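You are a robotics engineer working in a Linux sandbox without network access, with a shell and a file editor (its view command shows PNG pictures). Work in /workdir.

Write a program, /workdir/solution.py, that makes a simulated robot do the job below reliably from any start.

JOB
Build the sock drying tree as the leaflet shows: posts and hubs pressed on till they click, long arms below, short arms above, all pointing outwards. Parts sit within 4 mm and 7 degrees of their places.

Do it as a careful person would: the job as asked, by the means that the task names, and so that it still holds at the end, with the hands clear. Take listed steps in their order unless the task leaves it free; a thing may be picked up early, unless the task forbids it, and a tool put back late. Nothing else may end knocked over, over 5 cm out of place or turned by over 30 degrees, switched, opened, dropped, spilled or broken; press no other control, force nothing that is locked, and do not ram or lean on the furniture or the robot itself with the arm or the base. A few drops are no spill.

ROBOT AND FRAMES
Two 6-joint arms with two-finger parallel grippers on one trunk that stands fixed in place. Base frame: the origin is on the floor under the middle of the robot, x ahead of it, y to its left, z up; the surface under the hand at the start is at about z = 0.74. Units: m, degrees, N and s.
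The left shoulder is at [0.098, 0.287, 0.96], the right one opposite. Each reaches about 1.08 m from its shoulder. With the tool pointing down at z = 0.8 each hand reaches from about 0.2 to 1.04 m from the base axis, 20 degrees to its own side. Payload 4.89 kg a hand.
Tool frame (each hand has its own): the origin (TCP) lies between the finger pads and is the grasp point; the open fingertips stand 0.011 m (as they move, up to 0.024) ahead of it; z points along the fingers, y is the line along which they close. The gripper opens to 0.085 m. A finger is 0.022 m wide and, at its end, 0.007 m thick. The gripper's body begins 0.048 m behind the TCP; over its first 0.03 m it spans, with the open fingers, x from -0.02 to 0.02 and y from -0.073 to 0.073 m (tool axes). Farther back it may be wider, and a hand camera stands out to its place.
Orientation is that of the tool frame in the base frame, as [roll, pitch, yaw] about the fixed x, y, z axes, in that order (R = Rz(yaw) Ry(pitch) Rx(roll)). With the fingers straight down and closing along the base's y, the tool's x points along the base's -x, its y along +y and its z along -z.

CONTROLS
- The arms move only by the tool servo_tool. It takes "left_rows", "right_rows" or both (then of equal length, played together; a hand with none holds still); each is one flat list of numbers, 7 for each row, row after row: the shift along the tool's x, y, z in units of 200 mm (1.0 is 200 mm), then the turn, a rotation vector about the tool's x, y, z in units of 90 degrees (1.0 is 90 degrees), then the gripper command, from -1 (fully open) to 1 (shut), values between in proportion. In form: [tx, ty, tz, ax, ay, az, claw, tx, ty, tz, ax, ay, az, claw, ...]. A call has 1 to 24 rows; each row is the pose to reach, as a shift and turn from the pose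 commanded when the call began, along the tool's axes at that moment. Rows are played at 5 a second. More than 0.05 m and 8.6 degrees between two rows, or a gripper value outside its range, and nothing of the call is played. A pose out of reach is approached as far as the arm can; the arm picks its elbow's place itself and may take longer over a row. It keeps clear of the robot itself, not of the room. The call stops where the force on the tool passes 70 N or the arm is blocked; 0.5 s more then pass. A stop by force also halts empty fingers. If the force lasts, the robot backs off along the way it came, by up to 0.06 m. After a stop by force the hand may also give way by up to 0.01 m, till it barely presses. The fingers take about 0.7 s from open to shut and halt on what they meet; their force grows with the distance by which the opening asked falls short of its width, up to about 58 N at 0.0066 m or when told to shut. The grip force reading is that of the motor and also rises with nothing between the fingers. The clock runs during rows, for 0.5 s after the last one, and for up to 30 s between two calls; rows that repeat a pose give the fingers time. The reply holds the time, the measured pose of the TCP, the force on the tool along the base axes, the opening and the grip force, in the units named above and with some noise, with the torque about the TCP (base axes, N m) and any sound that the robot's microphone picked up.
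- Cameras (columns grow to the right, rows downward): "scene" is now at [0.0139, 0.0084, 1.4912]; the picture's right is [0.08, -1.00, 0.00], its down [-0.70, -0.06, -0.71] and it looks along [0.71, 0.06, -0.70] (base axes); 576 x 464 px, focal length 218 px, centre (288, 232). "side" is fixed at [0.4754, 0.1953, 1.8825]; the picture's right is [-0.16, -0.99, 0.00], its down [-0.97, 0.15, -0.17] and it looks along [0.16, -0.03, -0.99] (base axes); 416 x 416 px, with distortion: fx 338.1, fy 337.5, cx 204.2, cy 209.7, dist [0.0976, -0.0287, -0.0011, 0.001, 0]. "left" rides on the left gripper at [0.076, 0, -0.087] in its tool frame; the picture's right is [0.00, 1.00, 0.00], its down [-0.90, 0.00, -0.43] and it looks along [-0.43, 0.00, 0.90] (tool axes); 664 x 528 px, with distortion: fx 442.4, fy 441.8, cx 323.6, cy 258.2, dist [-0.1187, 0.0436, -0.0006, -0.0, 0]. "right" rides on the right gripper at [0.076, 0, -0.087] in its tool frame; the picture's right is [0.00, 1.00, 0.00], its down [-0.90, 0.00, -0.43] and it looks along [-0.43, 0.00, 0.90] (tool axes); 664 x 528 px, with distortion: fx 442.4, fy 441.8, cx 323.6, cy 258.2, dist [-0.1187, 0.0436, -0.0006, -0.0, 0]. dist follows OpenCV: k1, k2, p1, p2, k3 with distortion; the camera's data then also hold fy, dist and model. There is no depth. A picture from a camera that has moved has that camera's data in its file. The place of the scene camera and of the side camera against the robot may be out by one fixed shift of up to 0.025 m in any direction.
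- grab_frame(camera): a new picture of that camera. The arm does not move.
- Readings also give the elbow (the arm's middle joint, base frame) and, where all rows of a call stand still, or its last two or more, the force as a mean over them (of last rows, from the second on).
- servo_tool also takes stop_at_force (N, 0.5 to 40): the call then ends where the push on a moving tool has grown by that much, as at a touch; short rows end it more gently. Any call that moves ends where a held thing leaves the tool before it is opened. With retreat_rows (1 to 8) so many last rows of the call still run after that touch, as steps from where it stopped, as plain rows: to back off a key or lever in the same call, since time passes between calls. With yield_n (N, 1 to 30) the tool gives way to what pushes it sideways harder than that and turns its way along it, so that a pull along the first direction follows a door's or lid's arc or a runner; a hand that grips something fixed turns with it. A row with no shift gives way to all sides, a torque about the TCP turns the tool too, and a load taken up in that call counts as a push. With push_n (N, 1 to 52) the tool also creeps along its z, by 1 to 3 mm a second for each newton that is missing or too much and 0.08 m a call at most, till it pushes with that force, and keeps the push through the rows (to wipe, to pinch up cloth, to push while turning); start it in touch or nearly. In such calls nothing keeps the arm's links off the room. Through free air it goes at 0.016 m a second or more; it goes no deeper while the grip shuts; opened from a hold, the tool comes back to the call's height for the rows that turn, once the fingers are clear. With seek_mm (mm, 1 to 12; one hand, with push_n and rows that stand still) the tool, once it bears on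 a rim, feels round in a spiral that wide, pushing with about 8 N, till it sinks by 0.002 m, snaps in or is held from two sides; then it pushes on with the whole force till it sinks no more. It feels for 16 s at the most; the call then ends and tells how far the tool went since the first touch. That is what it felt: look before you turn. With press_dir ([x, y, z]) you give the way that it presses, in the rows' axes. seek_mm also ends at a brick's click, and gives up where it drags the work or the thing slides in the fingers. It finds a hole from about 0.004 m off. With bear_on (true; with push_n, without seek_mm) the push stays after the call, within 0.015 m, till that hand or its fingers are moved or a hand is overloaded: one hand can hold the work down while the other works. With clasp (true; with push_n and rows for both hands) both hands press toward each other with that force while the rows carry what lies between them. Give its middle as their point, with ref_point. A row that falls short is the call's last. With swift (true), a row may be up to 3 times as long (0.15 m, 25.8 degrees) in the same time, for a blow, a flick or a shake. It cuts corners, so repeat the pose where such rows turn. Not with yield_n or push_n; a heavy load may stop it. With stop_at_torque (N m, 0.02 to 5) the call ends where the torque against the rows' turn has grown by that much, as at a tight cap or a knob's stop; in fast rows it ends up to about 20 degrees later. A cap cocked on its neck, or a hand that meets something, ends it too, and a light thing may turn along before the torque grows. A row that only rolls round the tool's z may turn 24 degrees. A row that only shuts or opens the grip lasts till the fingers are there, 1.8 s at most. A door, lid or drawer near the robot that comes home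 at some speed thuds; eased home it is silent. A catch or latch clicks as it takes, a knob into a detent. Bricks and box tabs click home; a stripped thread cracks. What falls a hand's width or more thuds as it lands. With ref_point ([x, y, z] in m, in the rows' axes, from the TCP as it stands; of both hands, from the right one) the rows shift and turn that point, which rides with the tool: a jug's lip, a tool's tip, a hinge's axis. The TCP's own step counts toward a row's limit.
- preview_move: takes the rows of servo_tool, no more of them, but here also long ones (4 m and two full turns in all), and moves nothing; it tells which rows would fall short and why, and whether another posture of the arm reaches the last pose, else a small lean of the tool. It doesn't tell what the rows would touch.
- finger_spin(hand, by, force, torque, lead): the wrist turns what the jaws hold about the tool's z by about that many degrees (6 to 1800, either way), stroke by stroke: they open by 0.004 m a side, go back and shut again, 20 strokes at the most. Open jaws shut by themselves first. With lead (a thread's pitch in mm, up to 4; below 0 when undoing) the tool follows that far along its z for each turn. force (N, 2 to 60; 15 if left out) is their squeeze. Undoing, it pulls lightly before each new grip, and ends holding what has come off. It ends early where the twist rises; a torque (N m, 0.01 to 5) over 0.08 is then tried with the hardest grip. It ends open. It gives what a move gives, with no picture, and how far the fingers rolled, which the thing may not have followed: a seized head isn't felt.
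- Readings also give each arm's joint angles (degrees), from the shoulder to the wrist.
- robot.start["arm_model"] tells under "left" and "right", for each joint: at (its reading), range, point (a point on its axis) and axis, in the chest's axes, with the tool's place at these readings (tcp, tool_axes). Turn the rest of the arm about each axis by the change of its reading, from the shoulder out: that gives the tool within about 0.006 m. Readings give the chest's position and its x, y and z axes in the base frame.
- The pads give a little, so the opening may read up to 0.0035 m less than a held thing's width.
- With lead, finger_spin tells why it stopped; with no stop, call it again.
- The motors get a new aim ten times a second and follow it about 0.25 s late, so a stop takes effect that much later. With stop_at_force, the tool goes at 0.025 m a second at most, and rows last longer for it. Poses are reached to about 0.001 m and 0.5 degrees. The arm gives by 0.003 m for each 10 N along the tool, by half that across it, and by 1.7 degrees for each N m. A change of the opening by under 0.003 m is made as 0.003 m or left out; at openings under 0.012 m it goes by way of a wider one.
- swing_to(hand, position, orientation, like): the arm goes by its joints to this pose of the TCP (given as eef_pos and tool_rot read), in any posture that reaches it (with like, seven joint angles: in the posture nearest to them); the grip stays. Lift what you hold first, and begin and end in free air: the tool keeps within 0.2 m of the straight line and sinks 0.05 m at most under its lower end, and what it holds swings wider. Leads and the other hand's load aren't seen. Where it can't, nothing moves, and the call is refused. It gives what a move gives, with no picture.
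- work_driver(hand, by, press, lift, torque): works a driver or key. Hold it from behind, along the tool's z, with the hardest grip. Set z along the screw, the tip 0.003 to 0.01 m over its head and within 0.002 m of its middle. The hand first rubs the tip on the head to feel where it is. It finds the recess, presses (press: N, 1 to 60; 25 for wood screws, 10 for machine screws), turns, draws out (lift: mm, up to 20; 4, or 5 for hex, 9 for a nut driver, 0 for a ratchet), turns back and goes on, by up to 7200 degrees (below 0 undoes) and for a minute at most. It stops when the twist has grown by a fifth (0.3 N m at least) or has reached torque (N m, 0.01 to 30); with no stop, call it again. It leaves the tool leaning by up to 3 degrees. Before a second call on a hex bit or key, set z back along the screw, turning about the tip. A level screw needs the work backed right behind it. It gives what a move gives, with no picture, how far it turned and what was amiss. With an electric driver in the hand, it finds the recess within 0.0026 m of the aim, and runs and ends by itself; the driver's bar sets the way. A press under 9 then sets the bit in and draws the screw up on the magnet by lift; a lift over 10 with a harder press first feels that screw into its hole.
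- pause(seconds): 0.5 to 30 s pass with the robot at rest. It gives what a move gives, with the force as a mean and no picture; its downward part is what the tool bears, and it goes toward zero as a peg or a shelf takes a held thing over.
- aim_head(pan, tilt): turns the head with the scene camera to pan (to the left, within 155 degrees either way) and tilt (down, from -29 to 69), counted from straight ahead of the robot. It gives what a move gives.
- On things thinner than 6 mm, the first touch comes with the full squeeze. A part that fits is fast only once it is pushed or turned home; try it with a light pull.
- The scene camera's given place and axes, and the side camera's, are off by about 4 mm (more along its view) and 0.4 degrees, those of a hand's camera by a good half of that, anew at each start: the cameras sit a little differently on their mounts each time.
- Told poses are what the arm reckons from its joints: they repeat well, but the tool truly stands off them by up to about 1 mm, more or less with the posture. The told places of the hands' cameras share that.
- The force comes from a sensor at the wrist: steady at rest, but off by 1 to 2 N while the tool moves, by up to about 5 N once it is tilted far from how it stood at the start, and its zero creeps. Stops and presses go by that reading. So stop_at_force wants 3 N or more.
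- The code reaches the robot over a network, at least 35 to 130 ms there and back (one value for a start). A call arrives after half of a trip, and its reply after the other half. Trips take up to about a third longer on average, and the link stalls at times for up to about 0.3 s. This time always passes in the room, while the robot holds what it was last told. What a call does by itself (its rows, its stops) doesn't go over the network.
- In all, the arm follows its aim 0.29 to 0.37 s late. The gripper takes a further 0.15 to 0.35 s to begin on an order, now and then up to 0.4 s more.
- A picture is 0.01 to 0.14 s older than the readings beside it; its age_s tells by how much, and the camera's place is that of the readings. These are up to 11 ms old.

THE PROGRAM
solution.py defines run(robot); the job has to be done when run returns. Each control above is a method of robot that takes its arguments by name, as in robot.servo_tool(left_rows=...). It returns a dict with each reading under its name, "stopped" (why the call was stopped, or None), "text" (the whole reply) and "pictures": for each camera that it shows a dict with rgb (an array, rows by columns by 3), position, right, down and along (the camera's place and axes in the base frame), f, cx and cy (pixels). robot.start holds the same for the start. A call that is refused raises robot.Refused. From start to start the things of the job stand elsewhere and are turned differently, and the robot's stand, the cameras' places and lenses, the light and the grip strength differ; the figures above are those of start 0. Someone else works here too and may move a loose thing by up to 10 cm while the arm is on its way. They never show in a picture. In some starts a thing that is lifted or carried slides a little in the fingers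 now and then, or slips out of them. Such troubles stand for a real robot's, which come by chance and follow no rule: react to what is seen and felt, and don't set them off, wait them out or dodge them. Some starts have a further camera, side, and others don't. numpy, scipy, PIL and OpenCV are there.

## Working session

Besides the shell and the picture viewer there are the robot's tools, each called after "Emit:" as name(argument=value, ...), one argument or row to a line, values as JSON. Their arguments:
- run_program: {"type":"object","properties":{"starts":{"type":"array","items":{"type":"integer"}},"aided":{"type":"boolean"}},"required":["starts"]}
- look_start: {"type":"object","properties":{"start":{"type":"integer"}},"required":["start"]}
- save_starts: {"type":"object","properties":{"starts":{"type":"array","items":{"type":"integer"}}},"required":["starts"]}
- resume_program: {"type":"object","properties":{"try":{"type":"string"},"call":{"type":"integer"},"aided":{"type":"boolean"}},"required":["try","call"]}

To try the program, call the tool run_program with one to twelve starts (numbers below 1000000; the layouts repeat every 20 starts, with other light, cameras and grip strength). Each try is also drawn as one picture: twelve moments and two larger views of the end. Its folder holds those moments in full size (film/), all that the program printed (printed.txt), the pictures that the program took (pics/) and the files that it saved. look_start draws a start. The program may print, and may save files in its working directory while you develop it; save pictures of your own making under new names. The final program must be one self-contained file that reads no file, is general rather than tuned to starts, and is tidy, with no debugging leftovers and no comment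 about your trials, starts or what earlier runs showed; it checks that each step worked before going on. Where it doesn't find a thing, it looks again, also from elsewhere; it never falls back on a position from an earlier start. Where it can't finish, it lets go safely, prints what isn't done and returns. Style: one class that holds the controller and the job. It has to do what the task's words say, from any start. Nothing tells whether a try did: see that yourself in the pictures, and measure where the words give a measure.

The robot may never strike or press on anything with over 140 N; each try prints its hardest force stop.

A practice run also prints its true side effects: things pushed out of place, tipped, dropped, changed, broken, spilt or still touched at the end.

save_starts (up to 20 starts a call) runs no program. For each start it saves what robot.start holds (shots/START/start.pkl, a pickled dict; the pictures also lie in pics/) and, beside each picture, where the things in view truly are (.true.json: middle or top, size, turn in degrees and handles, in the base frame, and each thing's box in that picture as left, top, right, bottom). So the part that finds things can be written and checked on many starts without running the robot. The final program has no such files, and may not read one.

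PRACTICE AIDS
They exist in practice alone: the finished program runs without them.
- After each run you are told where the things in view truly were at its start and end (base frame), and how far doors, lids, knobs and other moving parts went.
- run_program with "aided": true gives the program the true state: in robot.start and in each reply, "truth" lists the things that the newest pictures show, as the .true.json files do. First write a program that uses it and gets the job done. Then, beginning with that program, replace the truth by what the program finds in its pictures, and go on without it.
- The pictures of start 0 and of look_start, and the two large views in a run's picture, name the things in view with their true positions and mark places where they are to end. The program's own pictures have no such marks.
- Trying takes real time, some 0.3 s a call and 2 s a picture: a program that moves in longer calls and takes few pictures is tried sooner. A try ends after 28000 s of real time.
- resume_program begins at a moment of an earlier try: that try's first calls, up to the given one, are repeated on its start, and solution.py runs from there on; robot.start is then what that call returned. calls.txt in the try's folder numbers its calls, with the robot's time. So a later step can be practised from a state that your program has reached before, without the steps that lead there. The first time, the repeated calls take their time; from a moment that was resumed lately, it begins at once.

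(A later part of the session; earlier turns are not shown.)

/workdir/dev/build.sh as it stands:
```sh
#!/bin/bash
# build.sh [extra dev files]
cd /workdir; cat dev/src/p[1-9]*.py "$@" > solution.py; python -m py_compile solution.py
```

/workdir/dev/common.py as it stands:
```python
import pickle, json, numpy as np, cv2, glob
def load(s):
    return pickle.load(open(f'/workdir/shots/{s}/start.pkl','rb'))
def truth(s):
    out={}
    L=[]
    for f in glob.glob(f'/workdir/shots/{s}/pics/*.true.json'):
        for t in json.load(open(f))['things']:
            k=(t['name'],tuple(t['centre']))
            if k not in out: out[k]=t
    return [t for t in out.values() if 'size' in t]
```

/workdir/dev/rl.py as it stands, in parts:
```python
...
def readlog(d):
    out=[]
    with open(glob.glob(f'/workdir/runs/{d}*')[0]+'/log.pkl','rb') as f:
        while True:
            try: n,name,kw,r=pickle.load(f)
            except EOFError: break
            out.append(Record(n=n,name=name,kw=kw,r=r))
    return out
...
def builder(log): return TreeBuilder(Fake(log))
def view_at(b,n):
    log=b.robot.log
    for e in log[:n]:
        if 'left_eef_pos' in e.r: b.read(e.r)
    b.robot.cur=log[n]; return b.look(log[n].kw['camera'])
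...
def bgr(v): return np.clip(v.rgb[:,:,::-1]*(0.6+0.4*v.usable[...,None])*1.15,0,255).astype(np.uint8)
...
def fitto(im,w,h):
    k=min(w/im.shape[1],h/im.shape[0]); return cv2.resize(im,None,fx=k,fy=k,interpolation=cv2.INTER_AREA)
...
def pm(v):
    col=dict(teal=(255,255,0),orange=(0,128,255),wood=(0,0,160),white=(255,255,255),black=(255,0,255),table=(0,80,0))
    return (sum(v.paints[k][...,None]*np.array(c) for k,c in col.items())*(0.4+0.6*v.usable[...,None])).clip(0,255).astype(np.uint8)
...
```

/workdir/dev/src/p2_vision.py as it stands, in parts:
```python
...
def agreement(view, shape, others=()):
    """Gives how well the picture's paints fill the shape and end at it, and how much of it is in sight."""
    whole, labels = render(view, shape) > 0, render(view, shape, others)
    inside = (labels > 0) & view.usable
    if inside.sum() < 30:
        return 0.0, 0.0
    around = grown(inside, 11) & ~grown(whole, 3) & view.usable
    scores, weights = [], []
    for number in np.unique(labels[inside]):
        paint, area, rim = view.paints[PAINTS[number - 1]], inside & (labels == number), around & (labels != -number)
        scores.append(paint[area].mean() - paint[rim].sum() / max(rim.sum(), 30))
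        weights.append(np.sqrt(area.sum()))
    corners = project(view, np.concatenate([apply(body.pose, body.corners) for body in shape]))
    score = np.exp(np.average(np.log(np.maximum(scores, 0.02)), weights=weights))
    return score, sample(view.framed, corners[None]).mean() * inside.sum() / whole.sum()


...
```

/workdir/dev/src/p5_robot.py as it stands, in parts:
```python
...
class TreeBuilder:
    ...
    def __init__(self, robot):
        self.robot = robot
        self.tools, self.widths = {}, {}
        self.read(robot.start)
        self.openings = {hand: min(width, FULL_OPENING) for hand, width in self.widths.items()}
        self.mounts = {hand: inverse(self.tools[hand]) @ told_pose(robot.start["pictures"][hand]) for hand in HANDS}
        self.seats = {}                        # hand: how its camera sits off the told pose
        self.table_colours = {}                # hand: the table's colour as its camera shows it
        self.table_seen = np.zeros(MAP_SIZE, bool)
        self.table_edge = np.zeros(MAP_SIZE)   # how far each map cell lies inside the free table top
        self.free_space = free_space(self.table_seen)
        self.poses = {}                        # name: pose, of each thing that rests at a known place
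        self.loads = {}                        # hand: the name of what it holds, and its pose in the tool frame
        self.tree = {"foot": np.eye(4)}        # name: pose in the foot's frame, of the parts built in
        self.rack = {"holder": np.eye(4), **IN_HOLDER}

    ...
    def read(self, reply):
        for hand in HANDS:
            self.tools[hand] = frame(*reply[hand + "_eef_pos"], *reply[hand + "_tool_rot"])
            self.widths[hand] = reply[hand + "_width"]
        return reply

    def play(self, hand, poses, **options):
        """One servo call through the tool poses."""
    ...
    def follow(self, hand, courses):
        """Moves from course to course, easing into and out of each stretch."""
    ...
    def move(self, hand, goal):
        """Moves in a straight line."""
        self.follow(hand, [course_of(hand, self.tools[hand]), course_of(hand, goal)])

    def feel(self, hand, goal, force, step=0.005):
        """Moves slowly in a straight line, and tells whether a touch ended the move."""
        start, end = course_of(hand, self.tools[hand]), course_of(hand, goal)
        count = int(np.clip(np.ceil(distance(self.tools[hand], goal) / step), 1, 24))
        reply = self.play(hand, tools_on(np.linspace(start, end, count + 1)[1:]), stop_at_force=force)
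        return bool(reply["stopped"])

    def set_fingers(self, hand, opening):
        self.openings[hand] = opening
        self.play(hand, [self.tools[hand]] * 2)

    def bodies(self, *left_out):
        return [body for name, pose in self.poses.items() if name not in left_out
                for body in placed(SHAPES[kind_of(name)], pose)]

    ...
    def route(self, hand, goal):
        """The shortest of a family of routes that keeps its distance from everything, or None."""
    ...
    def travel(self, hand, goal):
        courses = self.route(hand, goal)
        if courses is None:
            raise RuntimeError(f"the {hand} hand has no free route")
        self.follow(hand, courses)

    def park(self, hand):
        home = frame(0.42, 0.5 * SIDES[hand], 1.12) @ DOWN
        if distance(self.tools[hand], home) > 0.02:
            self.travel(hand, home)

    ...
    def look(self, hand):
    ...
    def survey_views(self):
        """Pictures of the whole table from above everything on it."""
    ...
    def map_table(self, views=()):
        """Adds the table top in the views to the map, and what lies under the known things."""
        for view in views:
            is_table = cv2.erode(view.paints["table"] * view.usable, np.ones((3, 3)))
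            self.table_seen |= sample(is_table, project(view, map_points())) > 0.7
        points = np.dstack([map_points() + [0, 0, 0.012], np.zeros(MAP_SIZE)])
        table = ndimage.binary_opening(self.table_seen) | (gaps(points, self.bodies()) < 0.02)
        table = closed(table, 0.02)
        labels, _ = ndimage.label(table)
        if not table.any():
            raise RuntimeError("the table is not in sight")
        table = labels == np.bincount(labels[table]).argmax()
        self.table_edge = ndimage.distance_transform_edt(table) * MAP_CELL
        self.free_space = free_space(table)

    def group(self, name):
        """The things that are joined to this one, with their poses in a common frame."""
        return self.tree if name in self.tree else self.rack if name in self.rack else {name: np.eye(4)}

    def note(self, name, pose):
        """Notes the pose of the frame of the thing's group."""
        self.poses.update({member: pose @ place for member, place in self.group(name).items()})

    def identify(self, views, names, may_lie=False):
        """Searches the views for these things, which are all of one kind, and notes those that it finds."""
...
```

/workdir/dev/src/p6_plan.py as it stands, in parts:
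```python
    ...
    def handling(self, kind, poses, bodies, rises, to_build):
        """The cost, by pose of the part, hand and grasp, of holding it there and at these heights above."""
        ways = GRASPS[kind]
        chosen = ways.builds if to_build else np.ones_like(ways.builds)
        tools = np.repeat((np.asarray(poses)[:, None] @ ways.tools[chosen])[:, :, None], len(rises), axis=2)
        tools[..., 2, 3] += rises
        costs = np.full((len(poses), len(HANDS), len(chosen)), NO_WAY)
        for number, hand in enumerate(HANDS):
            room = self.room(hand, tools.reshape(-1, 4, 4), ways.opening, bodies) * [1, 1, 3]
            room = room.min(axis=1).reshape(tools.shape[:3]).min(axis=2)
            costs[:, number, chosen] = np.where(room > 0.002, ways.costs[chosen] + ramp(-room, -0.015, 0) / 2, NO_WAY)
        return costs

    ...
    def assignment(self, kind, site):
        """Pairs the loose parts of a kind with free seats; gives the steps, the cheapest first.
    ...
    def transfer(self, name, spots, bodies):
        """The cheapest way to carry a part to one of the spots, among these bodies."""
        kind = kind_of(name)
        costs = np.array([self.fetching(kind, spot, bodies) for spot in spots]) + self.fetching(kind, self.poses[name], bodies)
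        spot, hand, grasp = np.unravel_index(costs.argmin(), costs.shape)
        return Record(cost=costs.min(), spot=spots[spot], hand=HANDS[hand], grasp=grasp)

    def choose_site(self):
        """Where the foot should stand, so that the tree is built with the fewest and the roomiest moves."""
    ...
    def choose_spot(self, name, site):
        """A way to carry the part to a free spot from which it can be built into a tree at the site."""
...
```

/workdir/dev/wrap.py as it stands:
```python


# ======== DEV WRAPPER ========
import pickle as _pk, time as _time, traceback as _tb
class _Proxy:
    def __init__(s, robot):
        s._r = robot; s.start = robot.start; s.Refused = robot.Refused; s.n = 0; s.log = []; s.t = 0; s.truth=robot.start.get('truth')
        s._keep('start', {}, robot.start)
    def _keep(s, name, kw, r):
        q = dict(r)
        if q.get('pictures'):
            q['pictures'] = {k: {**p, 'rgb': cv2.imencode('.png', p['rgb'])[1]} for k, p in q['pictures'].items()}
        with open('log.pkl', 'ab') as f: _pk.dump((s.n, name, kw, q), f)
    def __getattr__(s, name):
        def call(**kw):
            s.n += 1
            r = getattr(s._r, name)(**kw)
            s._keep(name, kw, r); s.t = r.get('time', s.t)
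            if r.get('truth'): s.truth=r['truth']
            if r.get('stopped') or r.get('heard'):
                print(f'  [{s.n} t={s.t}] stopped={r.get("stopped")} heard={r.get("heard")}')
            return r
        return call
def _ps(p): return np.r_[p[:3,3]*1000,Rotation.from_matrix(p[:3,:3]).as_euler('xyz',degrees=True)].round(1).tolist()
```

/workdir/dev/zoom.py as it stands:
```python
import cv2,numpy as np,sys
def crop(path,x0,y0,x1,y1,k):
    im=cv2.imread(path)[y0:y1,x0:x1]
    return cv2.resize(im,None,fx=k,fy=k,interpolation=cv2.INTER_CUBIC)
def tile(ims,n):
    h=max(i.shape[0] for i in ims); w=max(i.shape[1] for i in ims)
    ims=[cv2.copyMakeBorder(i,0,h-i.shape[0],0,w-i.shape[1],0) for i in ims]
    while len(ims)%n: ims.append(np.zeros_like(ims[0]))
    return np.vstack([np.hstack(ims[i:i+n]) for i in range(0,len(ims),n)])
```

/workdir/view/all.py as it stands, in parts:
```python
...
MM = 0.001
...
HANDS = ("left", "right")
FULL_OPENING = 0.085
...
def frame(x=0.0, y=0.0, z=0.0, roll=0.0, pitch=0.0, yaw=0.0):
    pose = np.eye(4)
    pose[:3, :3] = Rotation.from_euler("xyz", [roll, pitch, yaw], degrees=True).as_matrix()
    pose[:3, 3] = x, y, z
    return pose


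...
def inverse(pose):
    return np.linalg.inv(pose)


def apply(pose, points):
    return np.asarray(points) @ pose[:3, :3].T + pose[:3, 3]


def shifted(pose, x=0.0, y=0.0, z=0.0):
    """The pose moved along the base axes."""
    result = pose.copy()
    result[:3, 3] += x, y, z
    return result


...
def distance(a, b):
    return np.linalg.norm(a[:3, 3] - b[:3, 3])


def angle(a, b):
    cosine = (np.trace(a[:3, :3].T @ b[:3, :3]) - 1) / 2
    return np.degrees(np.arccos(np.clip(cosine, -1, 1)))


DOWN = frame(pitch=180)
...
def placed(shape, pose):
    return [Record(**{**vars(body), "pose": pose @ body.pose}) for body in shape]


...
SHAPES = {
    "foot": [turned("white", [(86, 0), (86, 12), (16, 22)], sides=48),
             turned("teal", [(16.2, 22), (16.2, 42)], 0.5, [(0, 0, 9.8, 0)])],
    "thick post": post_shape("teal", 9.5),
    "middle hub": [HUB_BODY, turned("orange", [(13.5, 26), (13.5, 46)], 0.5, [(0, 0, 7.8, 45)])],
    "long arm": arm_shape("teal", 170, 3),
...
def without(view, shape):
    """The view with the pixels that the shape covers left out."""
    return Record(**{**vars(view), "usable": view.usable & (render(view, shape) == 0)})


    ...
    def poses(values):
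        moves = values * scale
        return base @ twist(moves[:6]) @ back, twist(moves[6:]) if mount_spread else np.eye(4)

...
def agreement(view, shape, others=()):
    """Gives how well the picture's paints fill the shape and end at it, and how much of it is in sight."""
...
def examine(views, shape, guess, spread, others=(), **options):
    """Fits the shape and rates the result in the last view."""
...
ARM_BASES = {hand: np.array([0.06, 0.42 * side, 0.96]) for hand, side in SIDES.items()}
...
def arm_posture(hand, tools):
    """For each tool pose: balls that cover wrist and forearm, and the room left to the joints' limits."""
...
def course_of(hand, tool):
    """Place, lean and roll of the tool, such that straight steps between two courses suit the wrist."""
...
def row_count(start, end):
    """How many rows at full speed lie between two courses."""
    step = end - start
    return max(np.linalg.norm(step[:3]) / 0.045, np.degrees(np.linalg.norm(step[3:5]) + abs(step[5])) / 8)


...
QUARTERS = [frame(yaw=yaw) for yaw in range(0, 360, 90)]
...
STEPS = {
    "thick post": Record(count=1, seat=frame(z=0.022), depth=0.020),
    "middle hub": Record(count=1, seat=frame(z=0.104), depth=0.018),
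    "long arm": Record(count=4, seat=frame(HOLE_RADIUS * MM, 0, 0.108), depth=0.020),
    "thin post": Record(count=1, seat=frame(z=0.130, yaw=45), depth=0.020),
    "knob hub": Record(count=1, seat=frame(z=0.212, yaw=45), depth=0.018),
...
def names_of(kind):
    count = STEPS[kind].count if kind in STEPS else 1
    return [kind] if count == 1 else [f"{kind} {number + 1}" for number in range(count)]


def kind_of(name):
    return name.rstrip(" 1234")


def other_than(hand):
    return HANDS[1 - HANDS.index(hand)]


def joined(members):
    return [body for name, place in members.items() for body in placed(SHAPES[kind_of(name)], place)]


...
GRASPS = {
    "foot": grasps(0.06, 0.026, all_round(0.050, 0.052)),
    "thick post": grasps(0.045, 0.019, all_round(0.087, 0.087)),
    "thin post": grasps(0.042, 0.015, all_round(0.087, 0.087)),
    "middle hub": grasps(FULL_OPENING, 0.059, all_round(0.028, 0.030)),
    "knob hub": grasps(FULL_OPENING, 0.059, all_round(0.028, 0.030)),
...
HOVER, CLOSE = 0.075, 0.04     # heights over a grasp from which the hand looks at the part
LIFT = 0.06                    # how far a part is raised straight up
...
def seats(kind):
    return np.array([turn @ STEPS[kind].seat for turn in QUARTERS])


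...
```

```bash
cd /workdir; sed -i 's|ways.costs\[chosen\] + ramp(-room, -0.015, 0) / 2, NO_WAY)|ways.costs[chosen] + 2 * ramp(-room, -0.015, 0) ** 2, NO_WAY)|' dev/src/p6_plan.py
cat >> dev/src/p5_robot.py <<'E'

    def viewpoints(self, hand, point, reach, rolls=range(-150, 151, 30)):
        """Free tool poses from which the camera sees the point from that far, the nearest first."""
        sight_line = self.mounts[hand][:3, 3] + reach * np.array([-0.26, 0, 0.966])
        x, y, _ = point - ARM_BASES[hand]
        heading = frame(yaw=np.degrees(np.arctan2(y, x)))
        tools = np.array([frame(*point) @ heading @ frame(pitch=-lean) @ frame(yaw=roll) @ DOWN @ frame(*-sight_line)
                          for lean, roll in product((0, 15, 30), rolls)])
        room = self.room(hand, tools, FULL_OPENING, self.bodies(), self.loads.get(hand))
        here = course_of(hand, self.tools[hand])
        return sorted(tools[(room > [0.005, 0.025, 0.06]).all(axis=1)],
                      key=lambda tool: row_count(here, course_of(hand, tool)) + 200 * (1 + tool[2, 2]))

    def look_at(self, point, reach, hands=HANDS, rolls=range(-150, 151, 30)):
        """A picture of the point by the first of the hands that can get one, or None."""
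        for hand in hands:
            for tool in self.viewpoints(hand, point, reach, rolls)[:4]:
                self.park(other_than(hand))
                courses = self.route(hand, tool)
                if courses:
                    self.follow(hand, courses)
                    return self.look(hand)
        return None

    def nearest_hands(self, point):
        return sorted(HANDS, key=lambda hand: np.linalg.norm(point - ARM_BASES[hand]))

    def sight(self, views, name, focus=None):
        """Brings the pose of the thing and its group up to date; tells whether it is where it was.

        focus names the members that the fit goes by.
        """
        members = self.group(name)
        chosen = {member: members[member] for member in focus or members}
        guess, others = self.poses[name] @ inverse(members[name]), self.bodies(*chosen)
        turns = (0, 30, -30) if list(members) == ["foot"] and not self.seats else (0,)
        result = max((examine(views, joined(chosen), guess @ frame(yaw=turn), (6, 6, 0.7, 0.1, 0.1, 5), others,
                              reaches=(20, 10, 5, 3, 2)) for turn in turns), key=lambda result: result.merit)
        self.dbg = ("sight", name, result)
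        if result.is_good:
            self.note(name, shifted(result.pose, z=0))
        return result.is_good

    def locate(self, views, name, focus=None):
        """As sight, but a thing that is not in its place is marked as lost."""
        if not self.sight(views, name, focus):
            self.last_seen[name] = self.poses[name][:3, 3]
            for member in self.group(name):
                self.poses.pop(member, None)
            self.identify(views[-1:], [name])
            raise RuntimeError(f"the {kind_of(name)} is not where it was")

    def weigh_up(self, hand, view):
        """Finds how the load lies between the fingers."""
        load = self.loads[hand]
        shape, tool = SHAPES[kind_of(load.name)], self.tools[hand]

        def refined(grip, reaches):
            return examine([view], shape, tool @ grip, (3, 0.5, 3, 0.3, 3, 0.3), reaches=reaches, pivot=inverse(grip))

        result = refined(load.grip, (12, 6, 3, 2))
        if not result.is_good or result.merit < 1.3:
            grips = [frame(x * MM, 0, z * MM, pitch=pitch) @ load.grip
                     for x, z, pitch in product(range(-12, 13, 6), range(-6, 19, 6), range(-40, 41, 8))]
            grips.sort(key=lambda grip: -agreement(view, placed(shape, tool @ grip))[0])
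            result = max([result] + [refined(grip, (20, 10, 5, 3, 2)) for grip in grips[:6]],
                         key=lambda result: result.merit)
        self.dbg = ("load", load.name, result)
        if not result.is_good:
            raise RuntimeError(f"the {kind_of(load.name)} is not seen between the fingers")
        load.grip = inverse(tool) @ result.pose
        return without(view, placed(shape, result.pose))

    def calibrate(self, hand):
        """Finds how the camera sits on the hand, from pictures of the tree's foot taken all round."""
        point = apply(self.poses["foot"], [0, 0, 0.04])
        views = []
        for reach, rolls in ((0.2, (-120, -90)), (0.2, (0, -30, 30)), (0.2, (120, 90)), (0.32, (90, 60, 30, 0))):
            view = self.look_at(point, reach, [hand], rolls)
            views += [view] if view else []
        if len(views) >= 3:
            self.locate(views[:1], "foot")
            result = examine(views, joined(self.tree), self.poses["foot"], (5, 5, 0.1, 0.01, 0.01, 5),
                             self.bodies(*self.tree), reaches=(16, 10, 5, 3, 2, 2), mount_spread=(2, 2, 2, 0.3, 0.3, 0.3))
            self.dbg = ("calibrate", "foot", result)
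            if not result.is_good:
                raise RuntimeError(f"the {hand} camera's pictures of the foot do not agree")
            self.note("foot", result.pose)
        self.seats[hand] = result.seat if len(views) >= 3 else np.eye(4)
E
cat > dev/src/p7_steps.py <<'E'

    # ----- Handling -----

    def is_holding(self, hand):
        return abs(self.widths[hand] - GRASPS[kind_of(self.loads[hand].name)].width) < 0.004

    def pick(self, hand, name, grasp):
        """Looks at the part twice on the way down, takes it and lifts it."""
        ways = GRASPS[kind_of(name)]
        hold = ways.tools[grasp]
        self.park(other_than(hand))
        self.openings[hand] = ways.opening
        planned = self.poses[name]
        for height in (HOVER, CLOSE):
            above = shifted(self.poses[name] @ hold, z=height)
            if arm_posture(hand, above[None])[1][0] < 0:
                above = shifted(above, z=LIFT - height)
            self.travel(hand, above)
            self.locate([self.look(hand)], name)
            if distance(self.poses[name], planned) > 0.02 or angle(self.poses[name], planned) > 10:
                raise RuntimeError(f"the {kind_of(name)} has been moved")
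        target = self.poses[name] @ hold
        self.move(hand, shifted(target, z=CLOSE - 0.005))
        if self.feel(hand, target, 7):
            raise RuntimeError(f"the fingers met something on the way to the {kind_of(name)}")
        self.move(hand, target)
        self.set_fingers(hand, 0)
        if abs(self.widths[hand] - ways.width) > 0.004:
            raise RuntimeError(f"the fingers did not close on the {kind_of(name)}")
        self.loads[hand] = Record(name=name, grip=inverse(hold))
        self.rack.pop(name, None)
        del self.poses[name]
        self.move(hand, shifted(self.tools[hand], z=LIFT))
        if not self.is_holding(hand):
            raise RuntimeError(f"the {kind_of(name)} slipped out of the fingers")

    def release(self, hand):
        """Opens the fingers where the load rests, and draws them clear."""
        load = self.loads.pop(hand)
        self.poses[load.name] = self.tools[hand] @ load.grip
        self.set_fingers(hand, GRASPS[kind_of(load.name)].opening)
        self.move(hand, shifted(self.tools[hand], z=CLOSE))

    def put_down(self, hand, spot):
        load = self.loads[hand]
        self.travel(hand, shifted(spot @ inverse(load.grip), z=LIFT))
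        self.weigh_up(hand, self.look(hand))
        self.move(hand, shifted(spot @ inverse(load.grip), z=0.006))
        if not self.feel(hand, shifted(spot @ inverse(load.grip), z=-0.004), 4, 0.001):
            raise RuntimeError(f"the {kind_of(load.name)} did not touch the table")
        self.release(hand)
        self.poses[load.name] = spot
        self.locate([self.look(hand)], load.name)

    def carry(self, name, way):
        self.pick(way.hand, name, way.grasp)
        self.put_down(way.hand, way.spot)

    def line_up(self, hand, seat):
        """Brings the load to just above its seat, by pictures that show both."""
        load = self.loads[hand]
        step = STEPS[kind_of(load.name)]
        trunk = [name for name in self.tree if "arm" not in name][-2:]

        def aim(height):
            return shifted(self.poses["foot"] @ seat @ inverse(load.grip), z=step.depth + height)

        aside = aim(0.018) @ frame(x=-0.04 * (step.count == 1))
        self.travel(hand, aside if arm_posture(hand, aside[None])[1][0] > 0 else aim(0.018))
        views = []
        for _ in range(5):
            views = views[:1] + [self.weigh_up(hand, self.look(hand))]
            self.locate(views[::-1], "foot", trunk)
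            is_there = len(views) > 1 and distance(self.tools[hand], aim(0.007)) < 0.0012
            self.move(hand, aim(0.004 if is_there else 0.007))
            if is_there:
                return aim(-step.depth)
        raise RuntimeError(f"the {kind_of(load.name)} does not settle over its seat")

    def push(self, hand, force, **options):
        """Pushes straight down; tells whether something clicked."""
        down = [float(value) for value in -self.tools[hand][2, :3]]
        reply = self.play(hand, [self.tools[hand]] * 7, push_n=force, press_dir=down, **options)
        return "snap" in (reply.get("heard") or "")

    def insert(self, hand, seat):
        """Lowers the load into its seat, presses it home and lets go."""
        name = self.loads[hand].name
        step = STEPS[kind_of(name)]
        home = self.line_up(hand, seat)

        def left_over():
            return self.tools[hand][2, 3] - home[2, 3]

        self.feel(hand, shifted(home, z=-0.002), 4, 0.002)
        self.dbg = ("touch", name, left_over())
        clicked = self.push(hand, 8)
        self.dbg = ("push", name, left_over())
        if left_over() > step.depth / 2:
            clicked = self.push(hand, 8, seek_mm=3)
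            self.dbg = ("seek", name, left_over())
        if left_over() > step.depth / 2:
            raise RuntimeError(f"the {kind_of(name)} did not enter its seat")
        for force in (20, 35, 50, 52) if step.count == 1 else ():
            if not clicked:
                clicked = self.push(hand, force)
                self.dbg = (f"press {force}", name, left_over())
        if left_over() > 0.003:
            raise RuntimeError(f"the {kind_of(name)} did not go home")
        self.release(hand)
        self.tree[name] = seat
        self.note("foot", self.poses["foot"])

    # ----- The job -----

    def take_stock(self):
        views = self.survey_views()
        self.map_table(views)
        for kind in ("foot", "holder", "middle hub", "knob hub", "long arm", "short arm"):
            self.identify(views, names_of(kind))
        self.map_table()

    def prepare_site(self):
        point = self.poses["foot"][:3, 3]
        self.locate([self.look_at(point, 0.25, self.nearest_hands(point))], "foot")
        site = self.choose_site()
        print("site", _ps(site), self.dbg)
        for kind in STEPS:
            for step in self.assignment(kind, site):
                if not step.hand:
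                    self.carry(step.name, self.choose_spot(step.name, site))
        if site is not self.poses["foot"]:
            self.carry("foot", self.transfer("foot", site @ np.array(QUARTERS), self.bodies("foot")))

    def add_part(self, kind):
        site = self.poses["foot"]
        step = self.assignment(kind, site)[0]
        if not step.hand:
            self.carry(step.name, self.choose_spot(step.name, site))
            return
        if step.hand not in self.seats:
            self.calibrate(step.hand)
        self.pick(step.hand, step.name, step.grasp)
        self.insert(step.hand, step.seat)

    def build(self):
        self.take_stock()
        self.prepare_site()
        for kind in STEPS:
            while any(name not in self.tree for name in names_of(kind)):
                self.add_part(kind)
        for hand in HANDS:
            self.park(hand)
E
python - <<'E'
p='/workdir/dev/src/p5_robot.py'; s=open(p).read()
s=s.replace('''        self.loads = {} ''','''        self.last_seen = {}                    # name: place, of each thing that has gone astray
        self.loads = {} ''')
open(p,'w').write(s)
E
cat > dev/x_dev.py <<'E'
class Dev(TreeBuilder):
    def __setattr__(s, k, v):
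        object.__setattr__(s, k, v)
        if k == 'dbg' and isinstance(v, tuple):
            what, name, r = v
            if isinstance(r, Record):
                p = r.pose
                if what == 'load':
                    h = next(h for h in s.loads if s.loads[h].name == name); p = inverse(s.tools[h]) @ r.pose @ inverse(s.loads[h].grip)
                print(f'  [{s.robot.n}] {what} {name} {_ps(p)} sc {r.score:.2f} f {r.found:.2f} v {r.in_sight:.2f}', _ps(r.seat) if what == 'calibrate' else '')
            else:
                print(f'  [{s.robot.n}] {what} {name} {r*1000:.1f}')
    def pick(s, hand, name, grasp):
        print(f'[{s.robot.n} t={s.robot.t}] pick', hand, name, grasp); return super().pick(hand, name, grasp)
def run(robot):
    b = Dev(_Proxy(robot)); t = _time.time()
    try: b.build()
    except Exception: print(_tb.format_exc()[-900:])
    print('real', round(_time.time() - t), 'sim', b.robot.t, 'built', len(b.tree) - 1)
E
dev/build.sh dev/wrap.py dev/x_dev.py
```

```text
(no output)
```

Emit:
run_program(
  starts=[2],
)

```text
start 2: the program ran to its end; ended at 171 s after 80 calls; force stops 0; side effects: sa hub0 is still touched; picture: runs/008_start2/film.png
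truly, at the start (base frame, m): round foot middle [0.726, -0.083, 0.761], turned -104.0 degrees; long arm middle [0.599, 0.454, 0.757], turned 31.0 degrees; long arm middle [0.757, 0.081, 0.757], turned -19.0 degrees; long arm middle [0.49, 0.263, 0.757], turned -23.0 degrees; long arm middle [0.546, 0.138, 0.757], turned 28.0 degrees; short arm middle [0.448, -0.352, 0.757], turned 44.0 degrees; short arm middle [0.472, -0.21, 0.757], turned 123.0 degrees; short arm middle [0.715, -0.272, 0.757], turned 140.0 degrees; short arm middle [0.481, -0.448, 0.757], turned -172.0 degrees; thick post middle [0.729, 0.262, 0.79], turned -111.0 degrees; middle hub middle [0.561, -0.078, 0.763], turned 1.0 degrees; thin post middle [0.706, 0.202, 0.79], turned -156.0 degrees; knob hub middle [0.711, -0.439, 0.766], turned -139.0 degrees; post holder middle [0.717, 0.232, 0.752], turned -111.0 degrees; leaflet middle [0.961, -0.005, 0.873], turned -90.0 degrees
truly, at the end (base frame, m): round foot middle [0.713, -0.076, 0.761], turned -150.0 degrees; long arm middle [0.599, 0.454, 0.757], turned 31.0 degrees; long arm middle [0.757, 0.081, 0.757], turned -19.0 degrees; long arm middle [0.49, 0.263, 0.757], turned -23.0 degrees; long arm middle [0.546, 0.138, 0.757], turned 28.0 degrees; short arm middle [0.448, -0.352, 0.757], turned 44.0 degrees; short arm middle [0.472, -0.21, 0.757], turned 123.0 degrees; short arm middle [0.715, -0.272, 0.757], turned 140.0 degrees; short arm middle [0.481, -0.448, 0.757], turned -172.0 degrees; thick post middle [0.713, -0.076, 0.812], turned 30.0 degrees; middle hub middle [0.748, -0.055, 0.903], turned 30.0 degrees; thin post middle [0.706, 0.202, 0.79], turned -156.0 degrees; knob hub middle [0.711, -0.439, 0.766], turned -139.0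 degrees; leaflet middle [0.961, -0.005, 0.873], turned -90.0 degrees; post holder middle [0.717, 0.232, 0.752], turned -111.0 degrees; brown carton back bottom flap middle [0.41, -0.791, 0.865], turned to 0.1 degrees (shut 90.0, open 0.0)
truly, parts that move: brown carton back bottom flap turns from 90 (shut) to 0 (open) degrees: 0.1 at the start, 0.1 to 0.1 on the way, 0.1 at the end; brown carton back wall turns from 90 (shut) to 0 (open) degrees: 90 at the start, 90 to 90 on the way, 90 at the end; brown carton back top flap turns from 90 (shut) to 0 (open) degrees: 0.2 at the start, 0.2 to 0.2 on the way, 0.2 at the end
] sc 0.92 f 0.90 v 0.93 
  [33] load foot [-0.2, -0.3, -0.4, 0.3, -0.2, 0.0] sc 0.89 f 0.95 v 0.82 
  [35 t=86.3] stopped=stopped in row 11 (left hand): the force on the tool changed by as much as was asked; the commanded pose now lies on the row's line, as far along as the tool got heard=None
  [38] sight foot [715.1, -75.6, 739.7, 0.0, 0.1, 29.7] sc 0.93 f 0.91 v 0.93 
  [48] sight foot [712.5, -76.5, 739.9, 0.0, -0.0, 29.7] sc 0.89 f 0.93 v 0.91 
  [48] calibrate foot [713.6, -75.7, 739.9, 0.0, -0.0, 30.1] sc 0.87 f 0.93 v 1.00 [0.1, -1.6, -0.8, -0.1, 0.2, -0.4]
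[48 t=110.6] pick left thick post 0
  [51] sight thick post [717.5, 231.0, 739.3, 0.0, -0.0, -111.0] sc 0.54 f 0.85 v 1.00 
  [53] sight thick post [717.7, 231.3, 739.1, 0.0, -0.0, -111.0] sc 0.65 f 0.85 v 1.00 
  [61] load thick post [-1.6, 0.2, 0.6, 0.2, 0.9, 0.0] sc 0.91 f 0.96 v 0.87 
  [61] sight foot [713.7, -75.8, 739.8, 0.0, -0.0, 29.8] sc 0.89 f 0.92 v 0.82 
  [63] load thick post [-0.3, -0.0, 0.2, 0.0, 0.3, 0.0] sc 0.89 f 0.67 v 0.87 
  [63] sight foot [713.7, -75.6, 739.8, 0.0, 0.0, 29.7] sc 0.89 f 0.90 v 0.82 
  [65 t=146.0] stopped=stopped in row 14 (left hand): the force on the tool changed by as much as was asked; the commanded pose now lies on the row's line, as far along as the tool got heard=None
  [65] touch thick post -0.0
  [66] push thick post -0.3
  [67 t=150.2] stopped=None heard=snap
  [67] press 20 thick post -1.4
[69 t=153.9] pick left middle hub 0
  [71] sight middle hub [561.1, -78.0, 739.8, 0.0, -0.0, 1.5] sc 0.82 f 0.89 v 1.00 
  [73] sight middle hub [561.1, -77.9, 740.0, 0.0, -0.0, 1.6] sc 0.83 f 0.85 v 1.00 
  [80] load middle hub [-0.3, 0.1, -0.1, -0.3, 0.1, -0.0] sc 0.38 f 0.84 v 0.93 
Traceback (most recent call last):
  File "solution.py", line 1324, in run
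    try: b.build()
         ~~~~~~~^^
  File "solution.py", line 1281, in build
    self.add_part(kind)
    ~~~~~~~~~~~~~^^^^^^
  File "solution.py", line 1274, in add_part
    self.insert(step.hand, step.seat)
    ~~~~~~~~~~~^^^^^^^^^^^^^^^^^^^^^^
  File "solution.py", line 1220, in insert
    home = self.line_up(hand, seat)
  File "solution.py", line 1202, in line_up
    views = views[:1] + [self.weigh_up(hand, self.look(hand))]
                         ~~~~~~~~~~~~~^^^^^^^^^^^^^^^^^^^^^^^
  File "solution.py", line 985, in weigh_up
    raise RuntimeError(f"the {kind_of(load.name)} is not seen between the fingers")
RuntimeError: the middle hub is not seen between the fingers

real 157 sim 170.9 built 1
```

```bash
cd /workdir; wc -l dev/src/*; python - <<'E'
p='/workdir/dev/src/p5_robot.py'; s=open(p).read()
s=s.replace('''        shape, tool = SHAPES[kind_of(load.name)], self.tools[hand]

        def refined(grip, reaches):
            return examine([view], shape, tool @ grip, (3, 0.5, 3, 0.3, 3, 0.3), reaches=reaches, pivot=inverse(grip))
''','''        shape, tool, others = SHAPES[kind_of(load.name)], self.tools[hand], self.bodies()

        def refined(grip, reaches):
            return examine([view], shape, tool @ grip, (3, 0.5, 3, 0.3, 3, 0.3), others,
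                           reaches=reaches, pivot=inverse(grip))
''').replace("-agreement(view, placed(shape, tool @ grip))[0]","-agreement(view, placed(shape, tool @ grip), others)[0]")
open(p,'w').write(s)
E
python - <<'E'
exec(open('/workdir/dev/rl.py').read())
L=readlog('008_start2'); b=builder(L)
V=[view_at(b,n) for n in (33,51,53,61,63,80)]
cv2.imwrite('view/a.png',tile([fitto(bgr(v),520,520) for v in V]+[fitto(pm(V[k]),520,520) for k in (1,4,5)],3))
E
```

```text
  178 dev/src/p1_shapes.py
  318 dev/src/p2_vision.py
  136 dev/src/p3_space.py
   94 dev/src/p4_job.py
  278 dev/src/p5_robot.py
  126 dev/src/p6_plan.py
  153 dev/src/p7_steps.py
 1283 total
```

View /workdir/view/a.png

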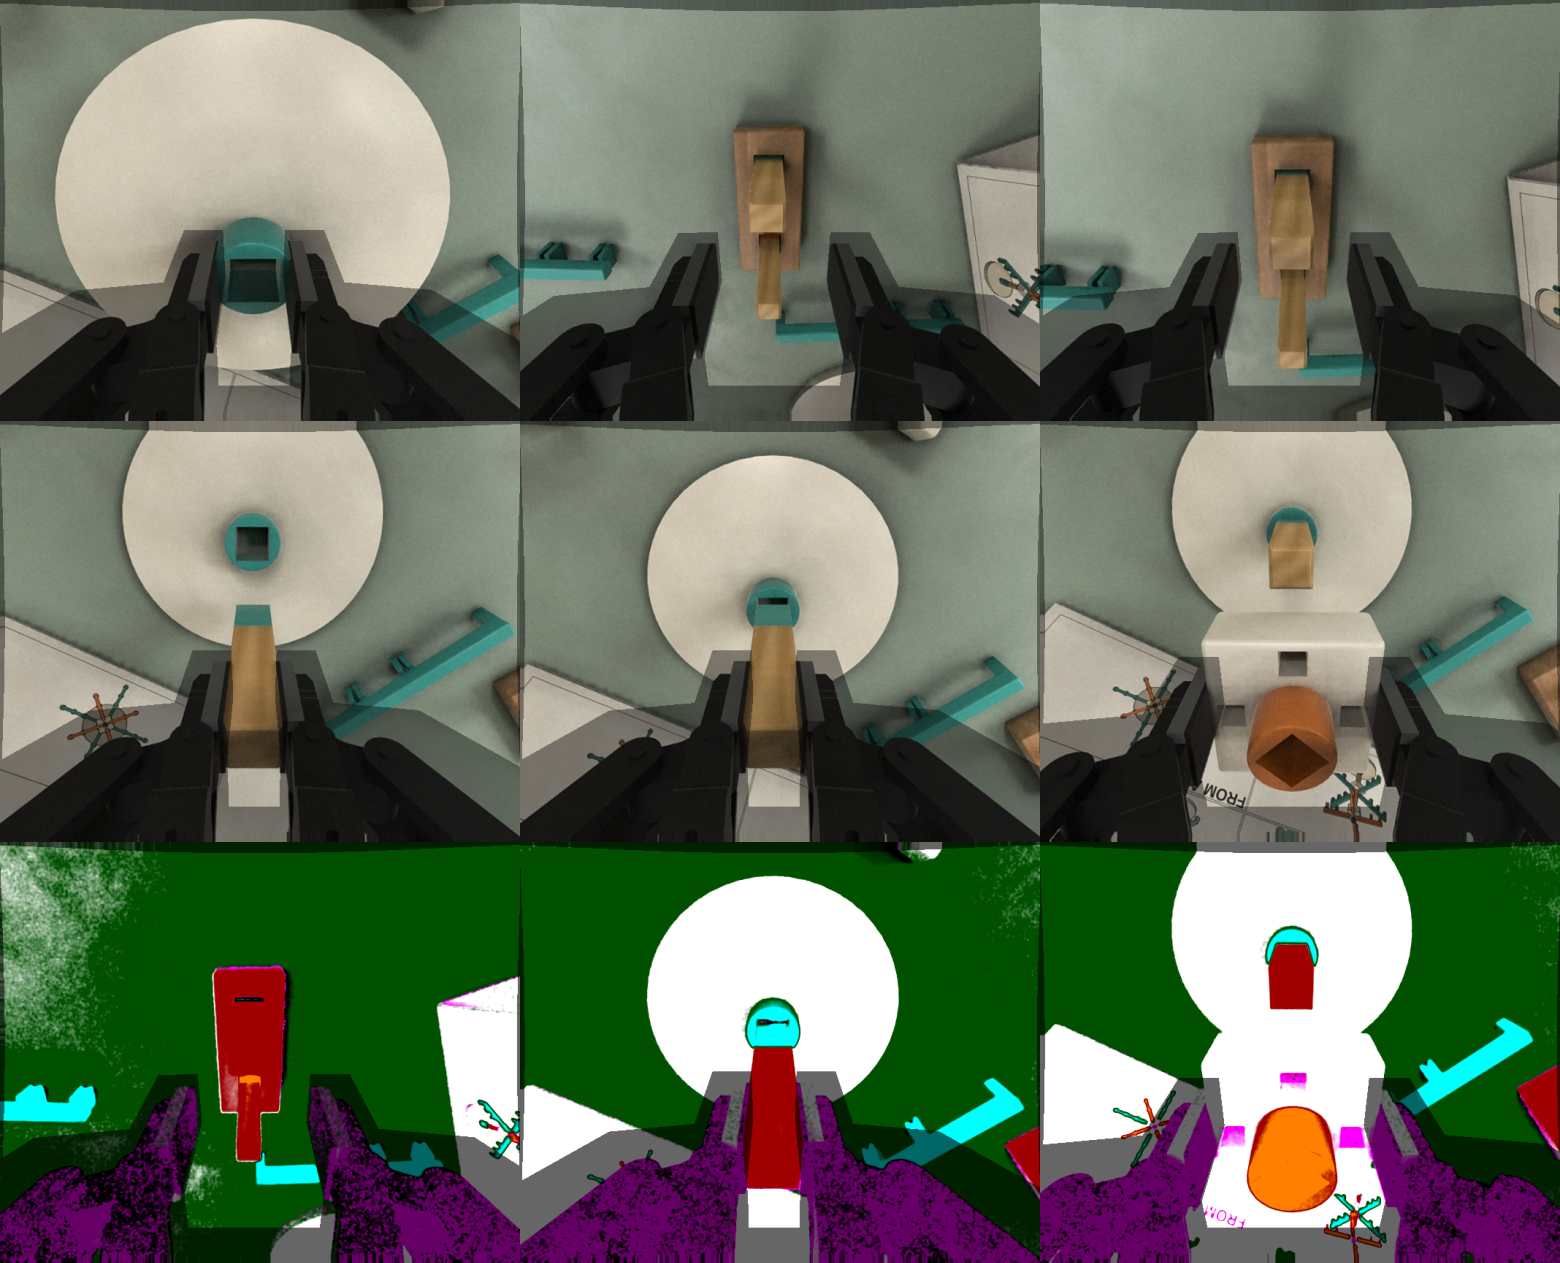

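```bash
cd /workdir; sed -i 's|paint\[area\].mean() - paint\[rim\].sum() / max(rim.sum(), 30))|paint[area].mean() - 0.4 * paint[rim].sum() / max(rim.sum(), 30))|' dev/src/p2_vision.py
sed -i 's|is_table = cv2.erode(view.paints\["table"\] \* view.usable, np.ones((3, 3)))|is_table = cv2.blur(view.paints["table"] * view.usable, (7, 7))|; s|project(view, map_points())) > 0.7|project(view, map_points())) > 0.6|' dev/src/p5_robot.py
python - <<'E'
p='/workdir/dev/x_dev.py'; s=open(p).read()
s=s.replace("    print('real',","    print('\\n'*60); print('real',").replace("    except Exception: print(_tb.format_exc()[-900:])","    except Exception as e: err = repr(e); print(_tb.format_exc()[-900:])").replace("t = _time.time()\n","t = _time.time(); err = ''\n").replace("len(b.tree) - 1)","len(b.tree) - 1, err)").replace("print('\\n'*60)","print((' '*99+'\\n')*20)")
open(p,'w').write(s)
p='/workdir/dev/wrap.py'; s=open(p).read()
s=s.replace('stopped={r.get("stopped")}','stopped={(r.get("stopped") or "")[:110]}')
open(p,'w').write(s)
E
dev/build.sh dev/wrap.py dev/x_dev.py
```

```text
(no output)
```

Emit:
run_program(
  starts=[2,1],
)

```text
start 2: the program ran to its end; ended at 186 s after 89 calls; force stops 0; side effects: none; picture: runs/009_start2/film.png
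truly, at the start (base frame, m): round foot middle [0.726, -0.083, 0.761], turned -104.0 degrees; long arm middle [0.599, 0.454, 0.757], turned 31.0 degrees; long arm middle [0.757, 0.081, 0.757], turned -19.0 degrees; long arm middle [0.49, 0.263, 0.757], turned -23.0 degrees; long arm middle [0.546, 0.138, 0.757], turned 28.0 degrees; short arm middle [0.448, -0.352, 0.757], turned 44.0 degrees; short arm middle [0.472, -0.21, 0.757], turned 123.0 degrees; short arm middle [0.715, -0.272, 0.757], turned 140.0 degrees; short arm middle [0.481, -0.448, 0.757], turned -172.0 degrees; thick post middle [0.729, 0.262, 0.79], turned -111.0 degrees; middle hub middle [0.561, -0.078, 0.763], turned 1.0 degrees; thin post middle [0.706, 0.202, 0.79], turned -156.0 degrees; knob hub middle [0.711, -0.439, 0.766], turned -139.0 degrees; post holder middle [0.717, 0.232, 0.752], turned -111.0 degrees; leaflet middle [0.961, -0.005, 0.873], turned -90.0 degrees
truly, at the end (base frame, m): round foot middle [0.714, -0.076, 0.761], turned -150.0 degrees; long arm middle [0.599, 0.454, 0.757], turned 31.0 degrees; long arm middle [0.757, 0.081, 0.757], turned -19.0 degrees; long arm middle [0.49, 0.263, 0.757], turned -23.0 degrees; long arm middle [0.546, 0.138, 0.757], turned 28.0 degrees; short arm middle [0.448, -0.352, 0.757], turned 44.0 degrees; short arm middle [0.472, -0.21, 0.757], turned 123.0 degrees; short arm middle [0.715, -0.272, 0.757], turned 140.0 degrees; short arm middle [0.481, -0.448, 0.757], turned -172.0 degrees; thick post middle [0.714, -0.076, 0.812], turned 30.0 degrees; middle hub middle [0.714, -0.076, 0.867], turned 30.0 degrees; thin post middle [0.706, 0.202, 0.79], turned -156.0 degrees; knob hub middle [0.711, -0.439, 0.766], turned -139.0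 degrees; leaflet middle [0.961, -0.005, 0.873], turned -90.0 degrees; post holder middle [0.717, 0.232, 0.752], turned -111.0 degrees; brown carton back bottom flap middle [0.41, -0.791, 0.865], turned to 0.1 degrees (shut 90.0, open 0.0)
truly, parts that move: brown carton back bottom flap turns from 90 (shut) to 0 (open) degrees: 0.1 at the start, 0.1 to 0.1 on the way, 0.1 at the end; brown carton back wall turns from 90 (shut) to 0 (open) degrees: 90 at the start, 90 to 90 on the way, 90 at the end; brown carton back top flap turns from 90 (shut) to 0 (open) degrees: 0.2 at the start, 0.2 to 0.2 on the way, 0.2 at the end
)
    ~~~~~~~~~^^^^^^^^^^^^^^^^^^^^^^^^^^^^^^^^^^^^^^^^^^
  File "solution.py", line 790, in move
    self.follow(hand, [course_of(hand, self.tools[hand]), course_of(hand, goal)])
    ~~~~~~~~~~~^^^^^^^^^^^^^^^^^^^^^^^^^^^^^^^^^^^^^^^^^^^^^^^^^^^^^^^^^^^^^^^^^^
  File "solution.py", line 786, in follow
    raise RuntimeError(f"the {hand} hand fell short of its aim")
RuntimeError: the left hand fell short of its aim

                                                                                                   
                                                                                                   
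                                                                                                   
                                                                                                   
                                                                                                   
                                                                                                   
                                                                                                   
                                                                                                   
                                                                                                   
                                                                                                   
                                                                                                   
                                                                                                   
                                                                                                   
                                                                                                   
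                                                                                                   
                                                                                                   
                                                                                                   
                                                                                                   
                                                                                                   
                                                                                                   

real 158 sim 185.9 built 1 RuntimeError('the left hand fell short of its aim')

start 1: the program ran to its end; ended at 348 s after 160 calls; force stops 0; side effects: sa long0 is still touched; picture: runs/009_start1/film.png
truly, at the start (base frame, m): round foot middle [0.608, 0.14, 0.761], turned -2.0 degrees; long arm middle [0.564, 0.335, 0.757], turned 0.0 degrees; long arm middle [0.536, 0.277, 0.757], turned 167.0 degrees; long arm middle [0.599, 0.493, 0.757], turned 8.0 degrees; long arm middle [0.6, 0.376, 0.757], turned -4.0 degrees; short arm middle [0.661, -0.023, 0.757], turned 44.0 degrees; short arm middle [0.622, -0.33, 0.757], turned -158.0 degrees; short arm middle [0.501, -0.203, 0.757], turned 134.0 degrees; short arm middle [0.728, -0.198, 0.757], turned -153.0 degrees; thick post middle [0.816, 0.325, 0.79], turned -102.0 degrees; middle hub middle [0.49, -0.077, 0.763], turned 95.0 degrees; thin post middle [0.802, 0.262, 0.79], turned -147.0 degrees; knob hub middle [0.887, -0.304, 0.766], turned -89.0 degrees; post holder middle [0.809, 0.294, 0.752], turned -102.0 degrees; leaflet middle [0.966, 0.04, 0.873], turned -92.0 degrees
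truly, at the end (base frame, m): round foot middle [0.593, 0.171, 0.761], turned -30.0 degrees; long arm middle [0.503, 0.224, 0.857], turned 150.0 degrees; long arm middle [0.683, 0.118, 0.864], turned -30.0 degrees; long arm middle [0.646, 0.261, 0.864], turned 60.0 degrees; long arm middle [0.6, 0.376, 0.757], turned -4.0 degrees; short arm middle [0.661, -0.023, 0.757], turned 44.0 degrees; short arm middle [0.622, -0.33, 0.757], turned -158.0 degrees; short arm middle [0.501, -0.203, 0.757], turned 134.0 degrees; short arm middle [0.728, -0.198, 0.757], turned -153.0 degrees; thick post middle [0.593, 0.171, 0.812], turned 59.0 degrees; middle hub middle [0.593, 0.171, 0.867], turned 150.0 degrees; thin post middle [0.802, 0.262, 0.79], turned -147.0 degrees; knob hub middle [0.887, -0.304, 0.766], turned -89.0 degrees; post holder middle [0.809, 0.294, 0.752], turned -102.0 degrees; brown carton back bottom flap middle [0.46, -0.741, 0.865], turned to 0.1 degrees (shut 90.0, open 0.0); brown carton back wall middle [0.551, -0.741, 0.865], turned to 90.0 degrees (shut 90.0, open 0.0)
truly, parts that move: brown carton back bottom flap turns from 90 (shut) to 0 (open) degrees: 0.1 at the start, 0.1 to 0.1 on the way, 0.1 at the end; brown carton back wall turns from 90 (shut) to 0 (open) degrees: 90 at the start, 90 to 90 on the way, 90 at the end; brown carton back top flap turns from 90 (shut) to 0 (open) degrees: 0.2 at the start, 0.2 to 0.2 on the way, 0.2 at the end
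in run
    try: b.build()
         ~~~~~~~^^
  File "solution.py", line 1282, in build
    self.add_part(kind)
    ~~~~~~~~~~~~~^^^^^^
  File "solution.py", line 1275, in add_part
    self.insert(step.hand, step.seat)
    ~~~~~~~~~~~^^^^^^^^^^^^^^^^^^^^^^
  File "solution.py", line 1234, in insert
    raise RuntimeError(f"the {kind_of(name)} did not enter its seat")
RuntimeError: the long arm did not enter its seat

                                                                                                   
                                                                                                   
                                                                                                   
                                                                                                   
                                                                                                   
                                                                                                   
                                                                                                   
                                                                                                   
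                                                                                                   
                                                                                                   
                                                                                                   
                                                                                                   
                                                                                                   
                                                                                                   
                                                                                                   
                                                                                                   
                                                                                                   
                                                                                                   
                                                                                                   
                                                                                                   

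real 300 sim 347.7 built 4 RuntimeError('the long arm did not enter its seat')
```

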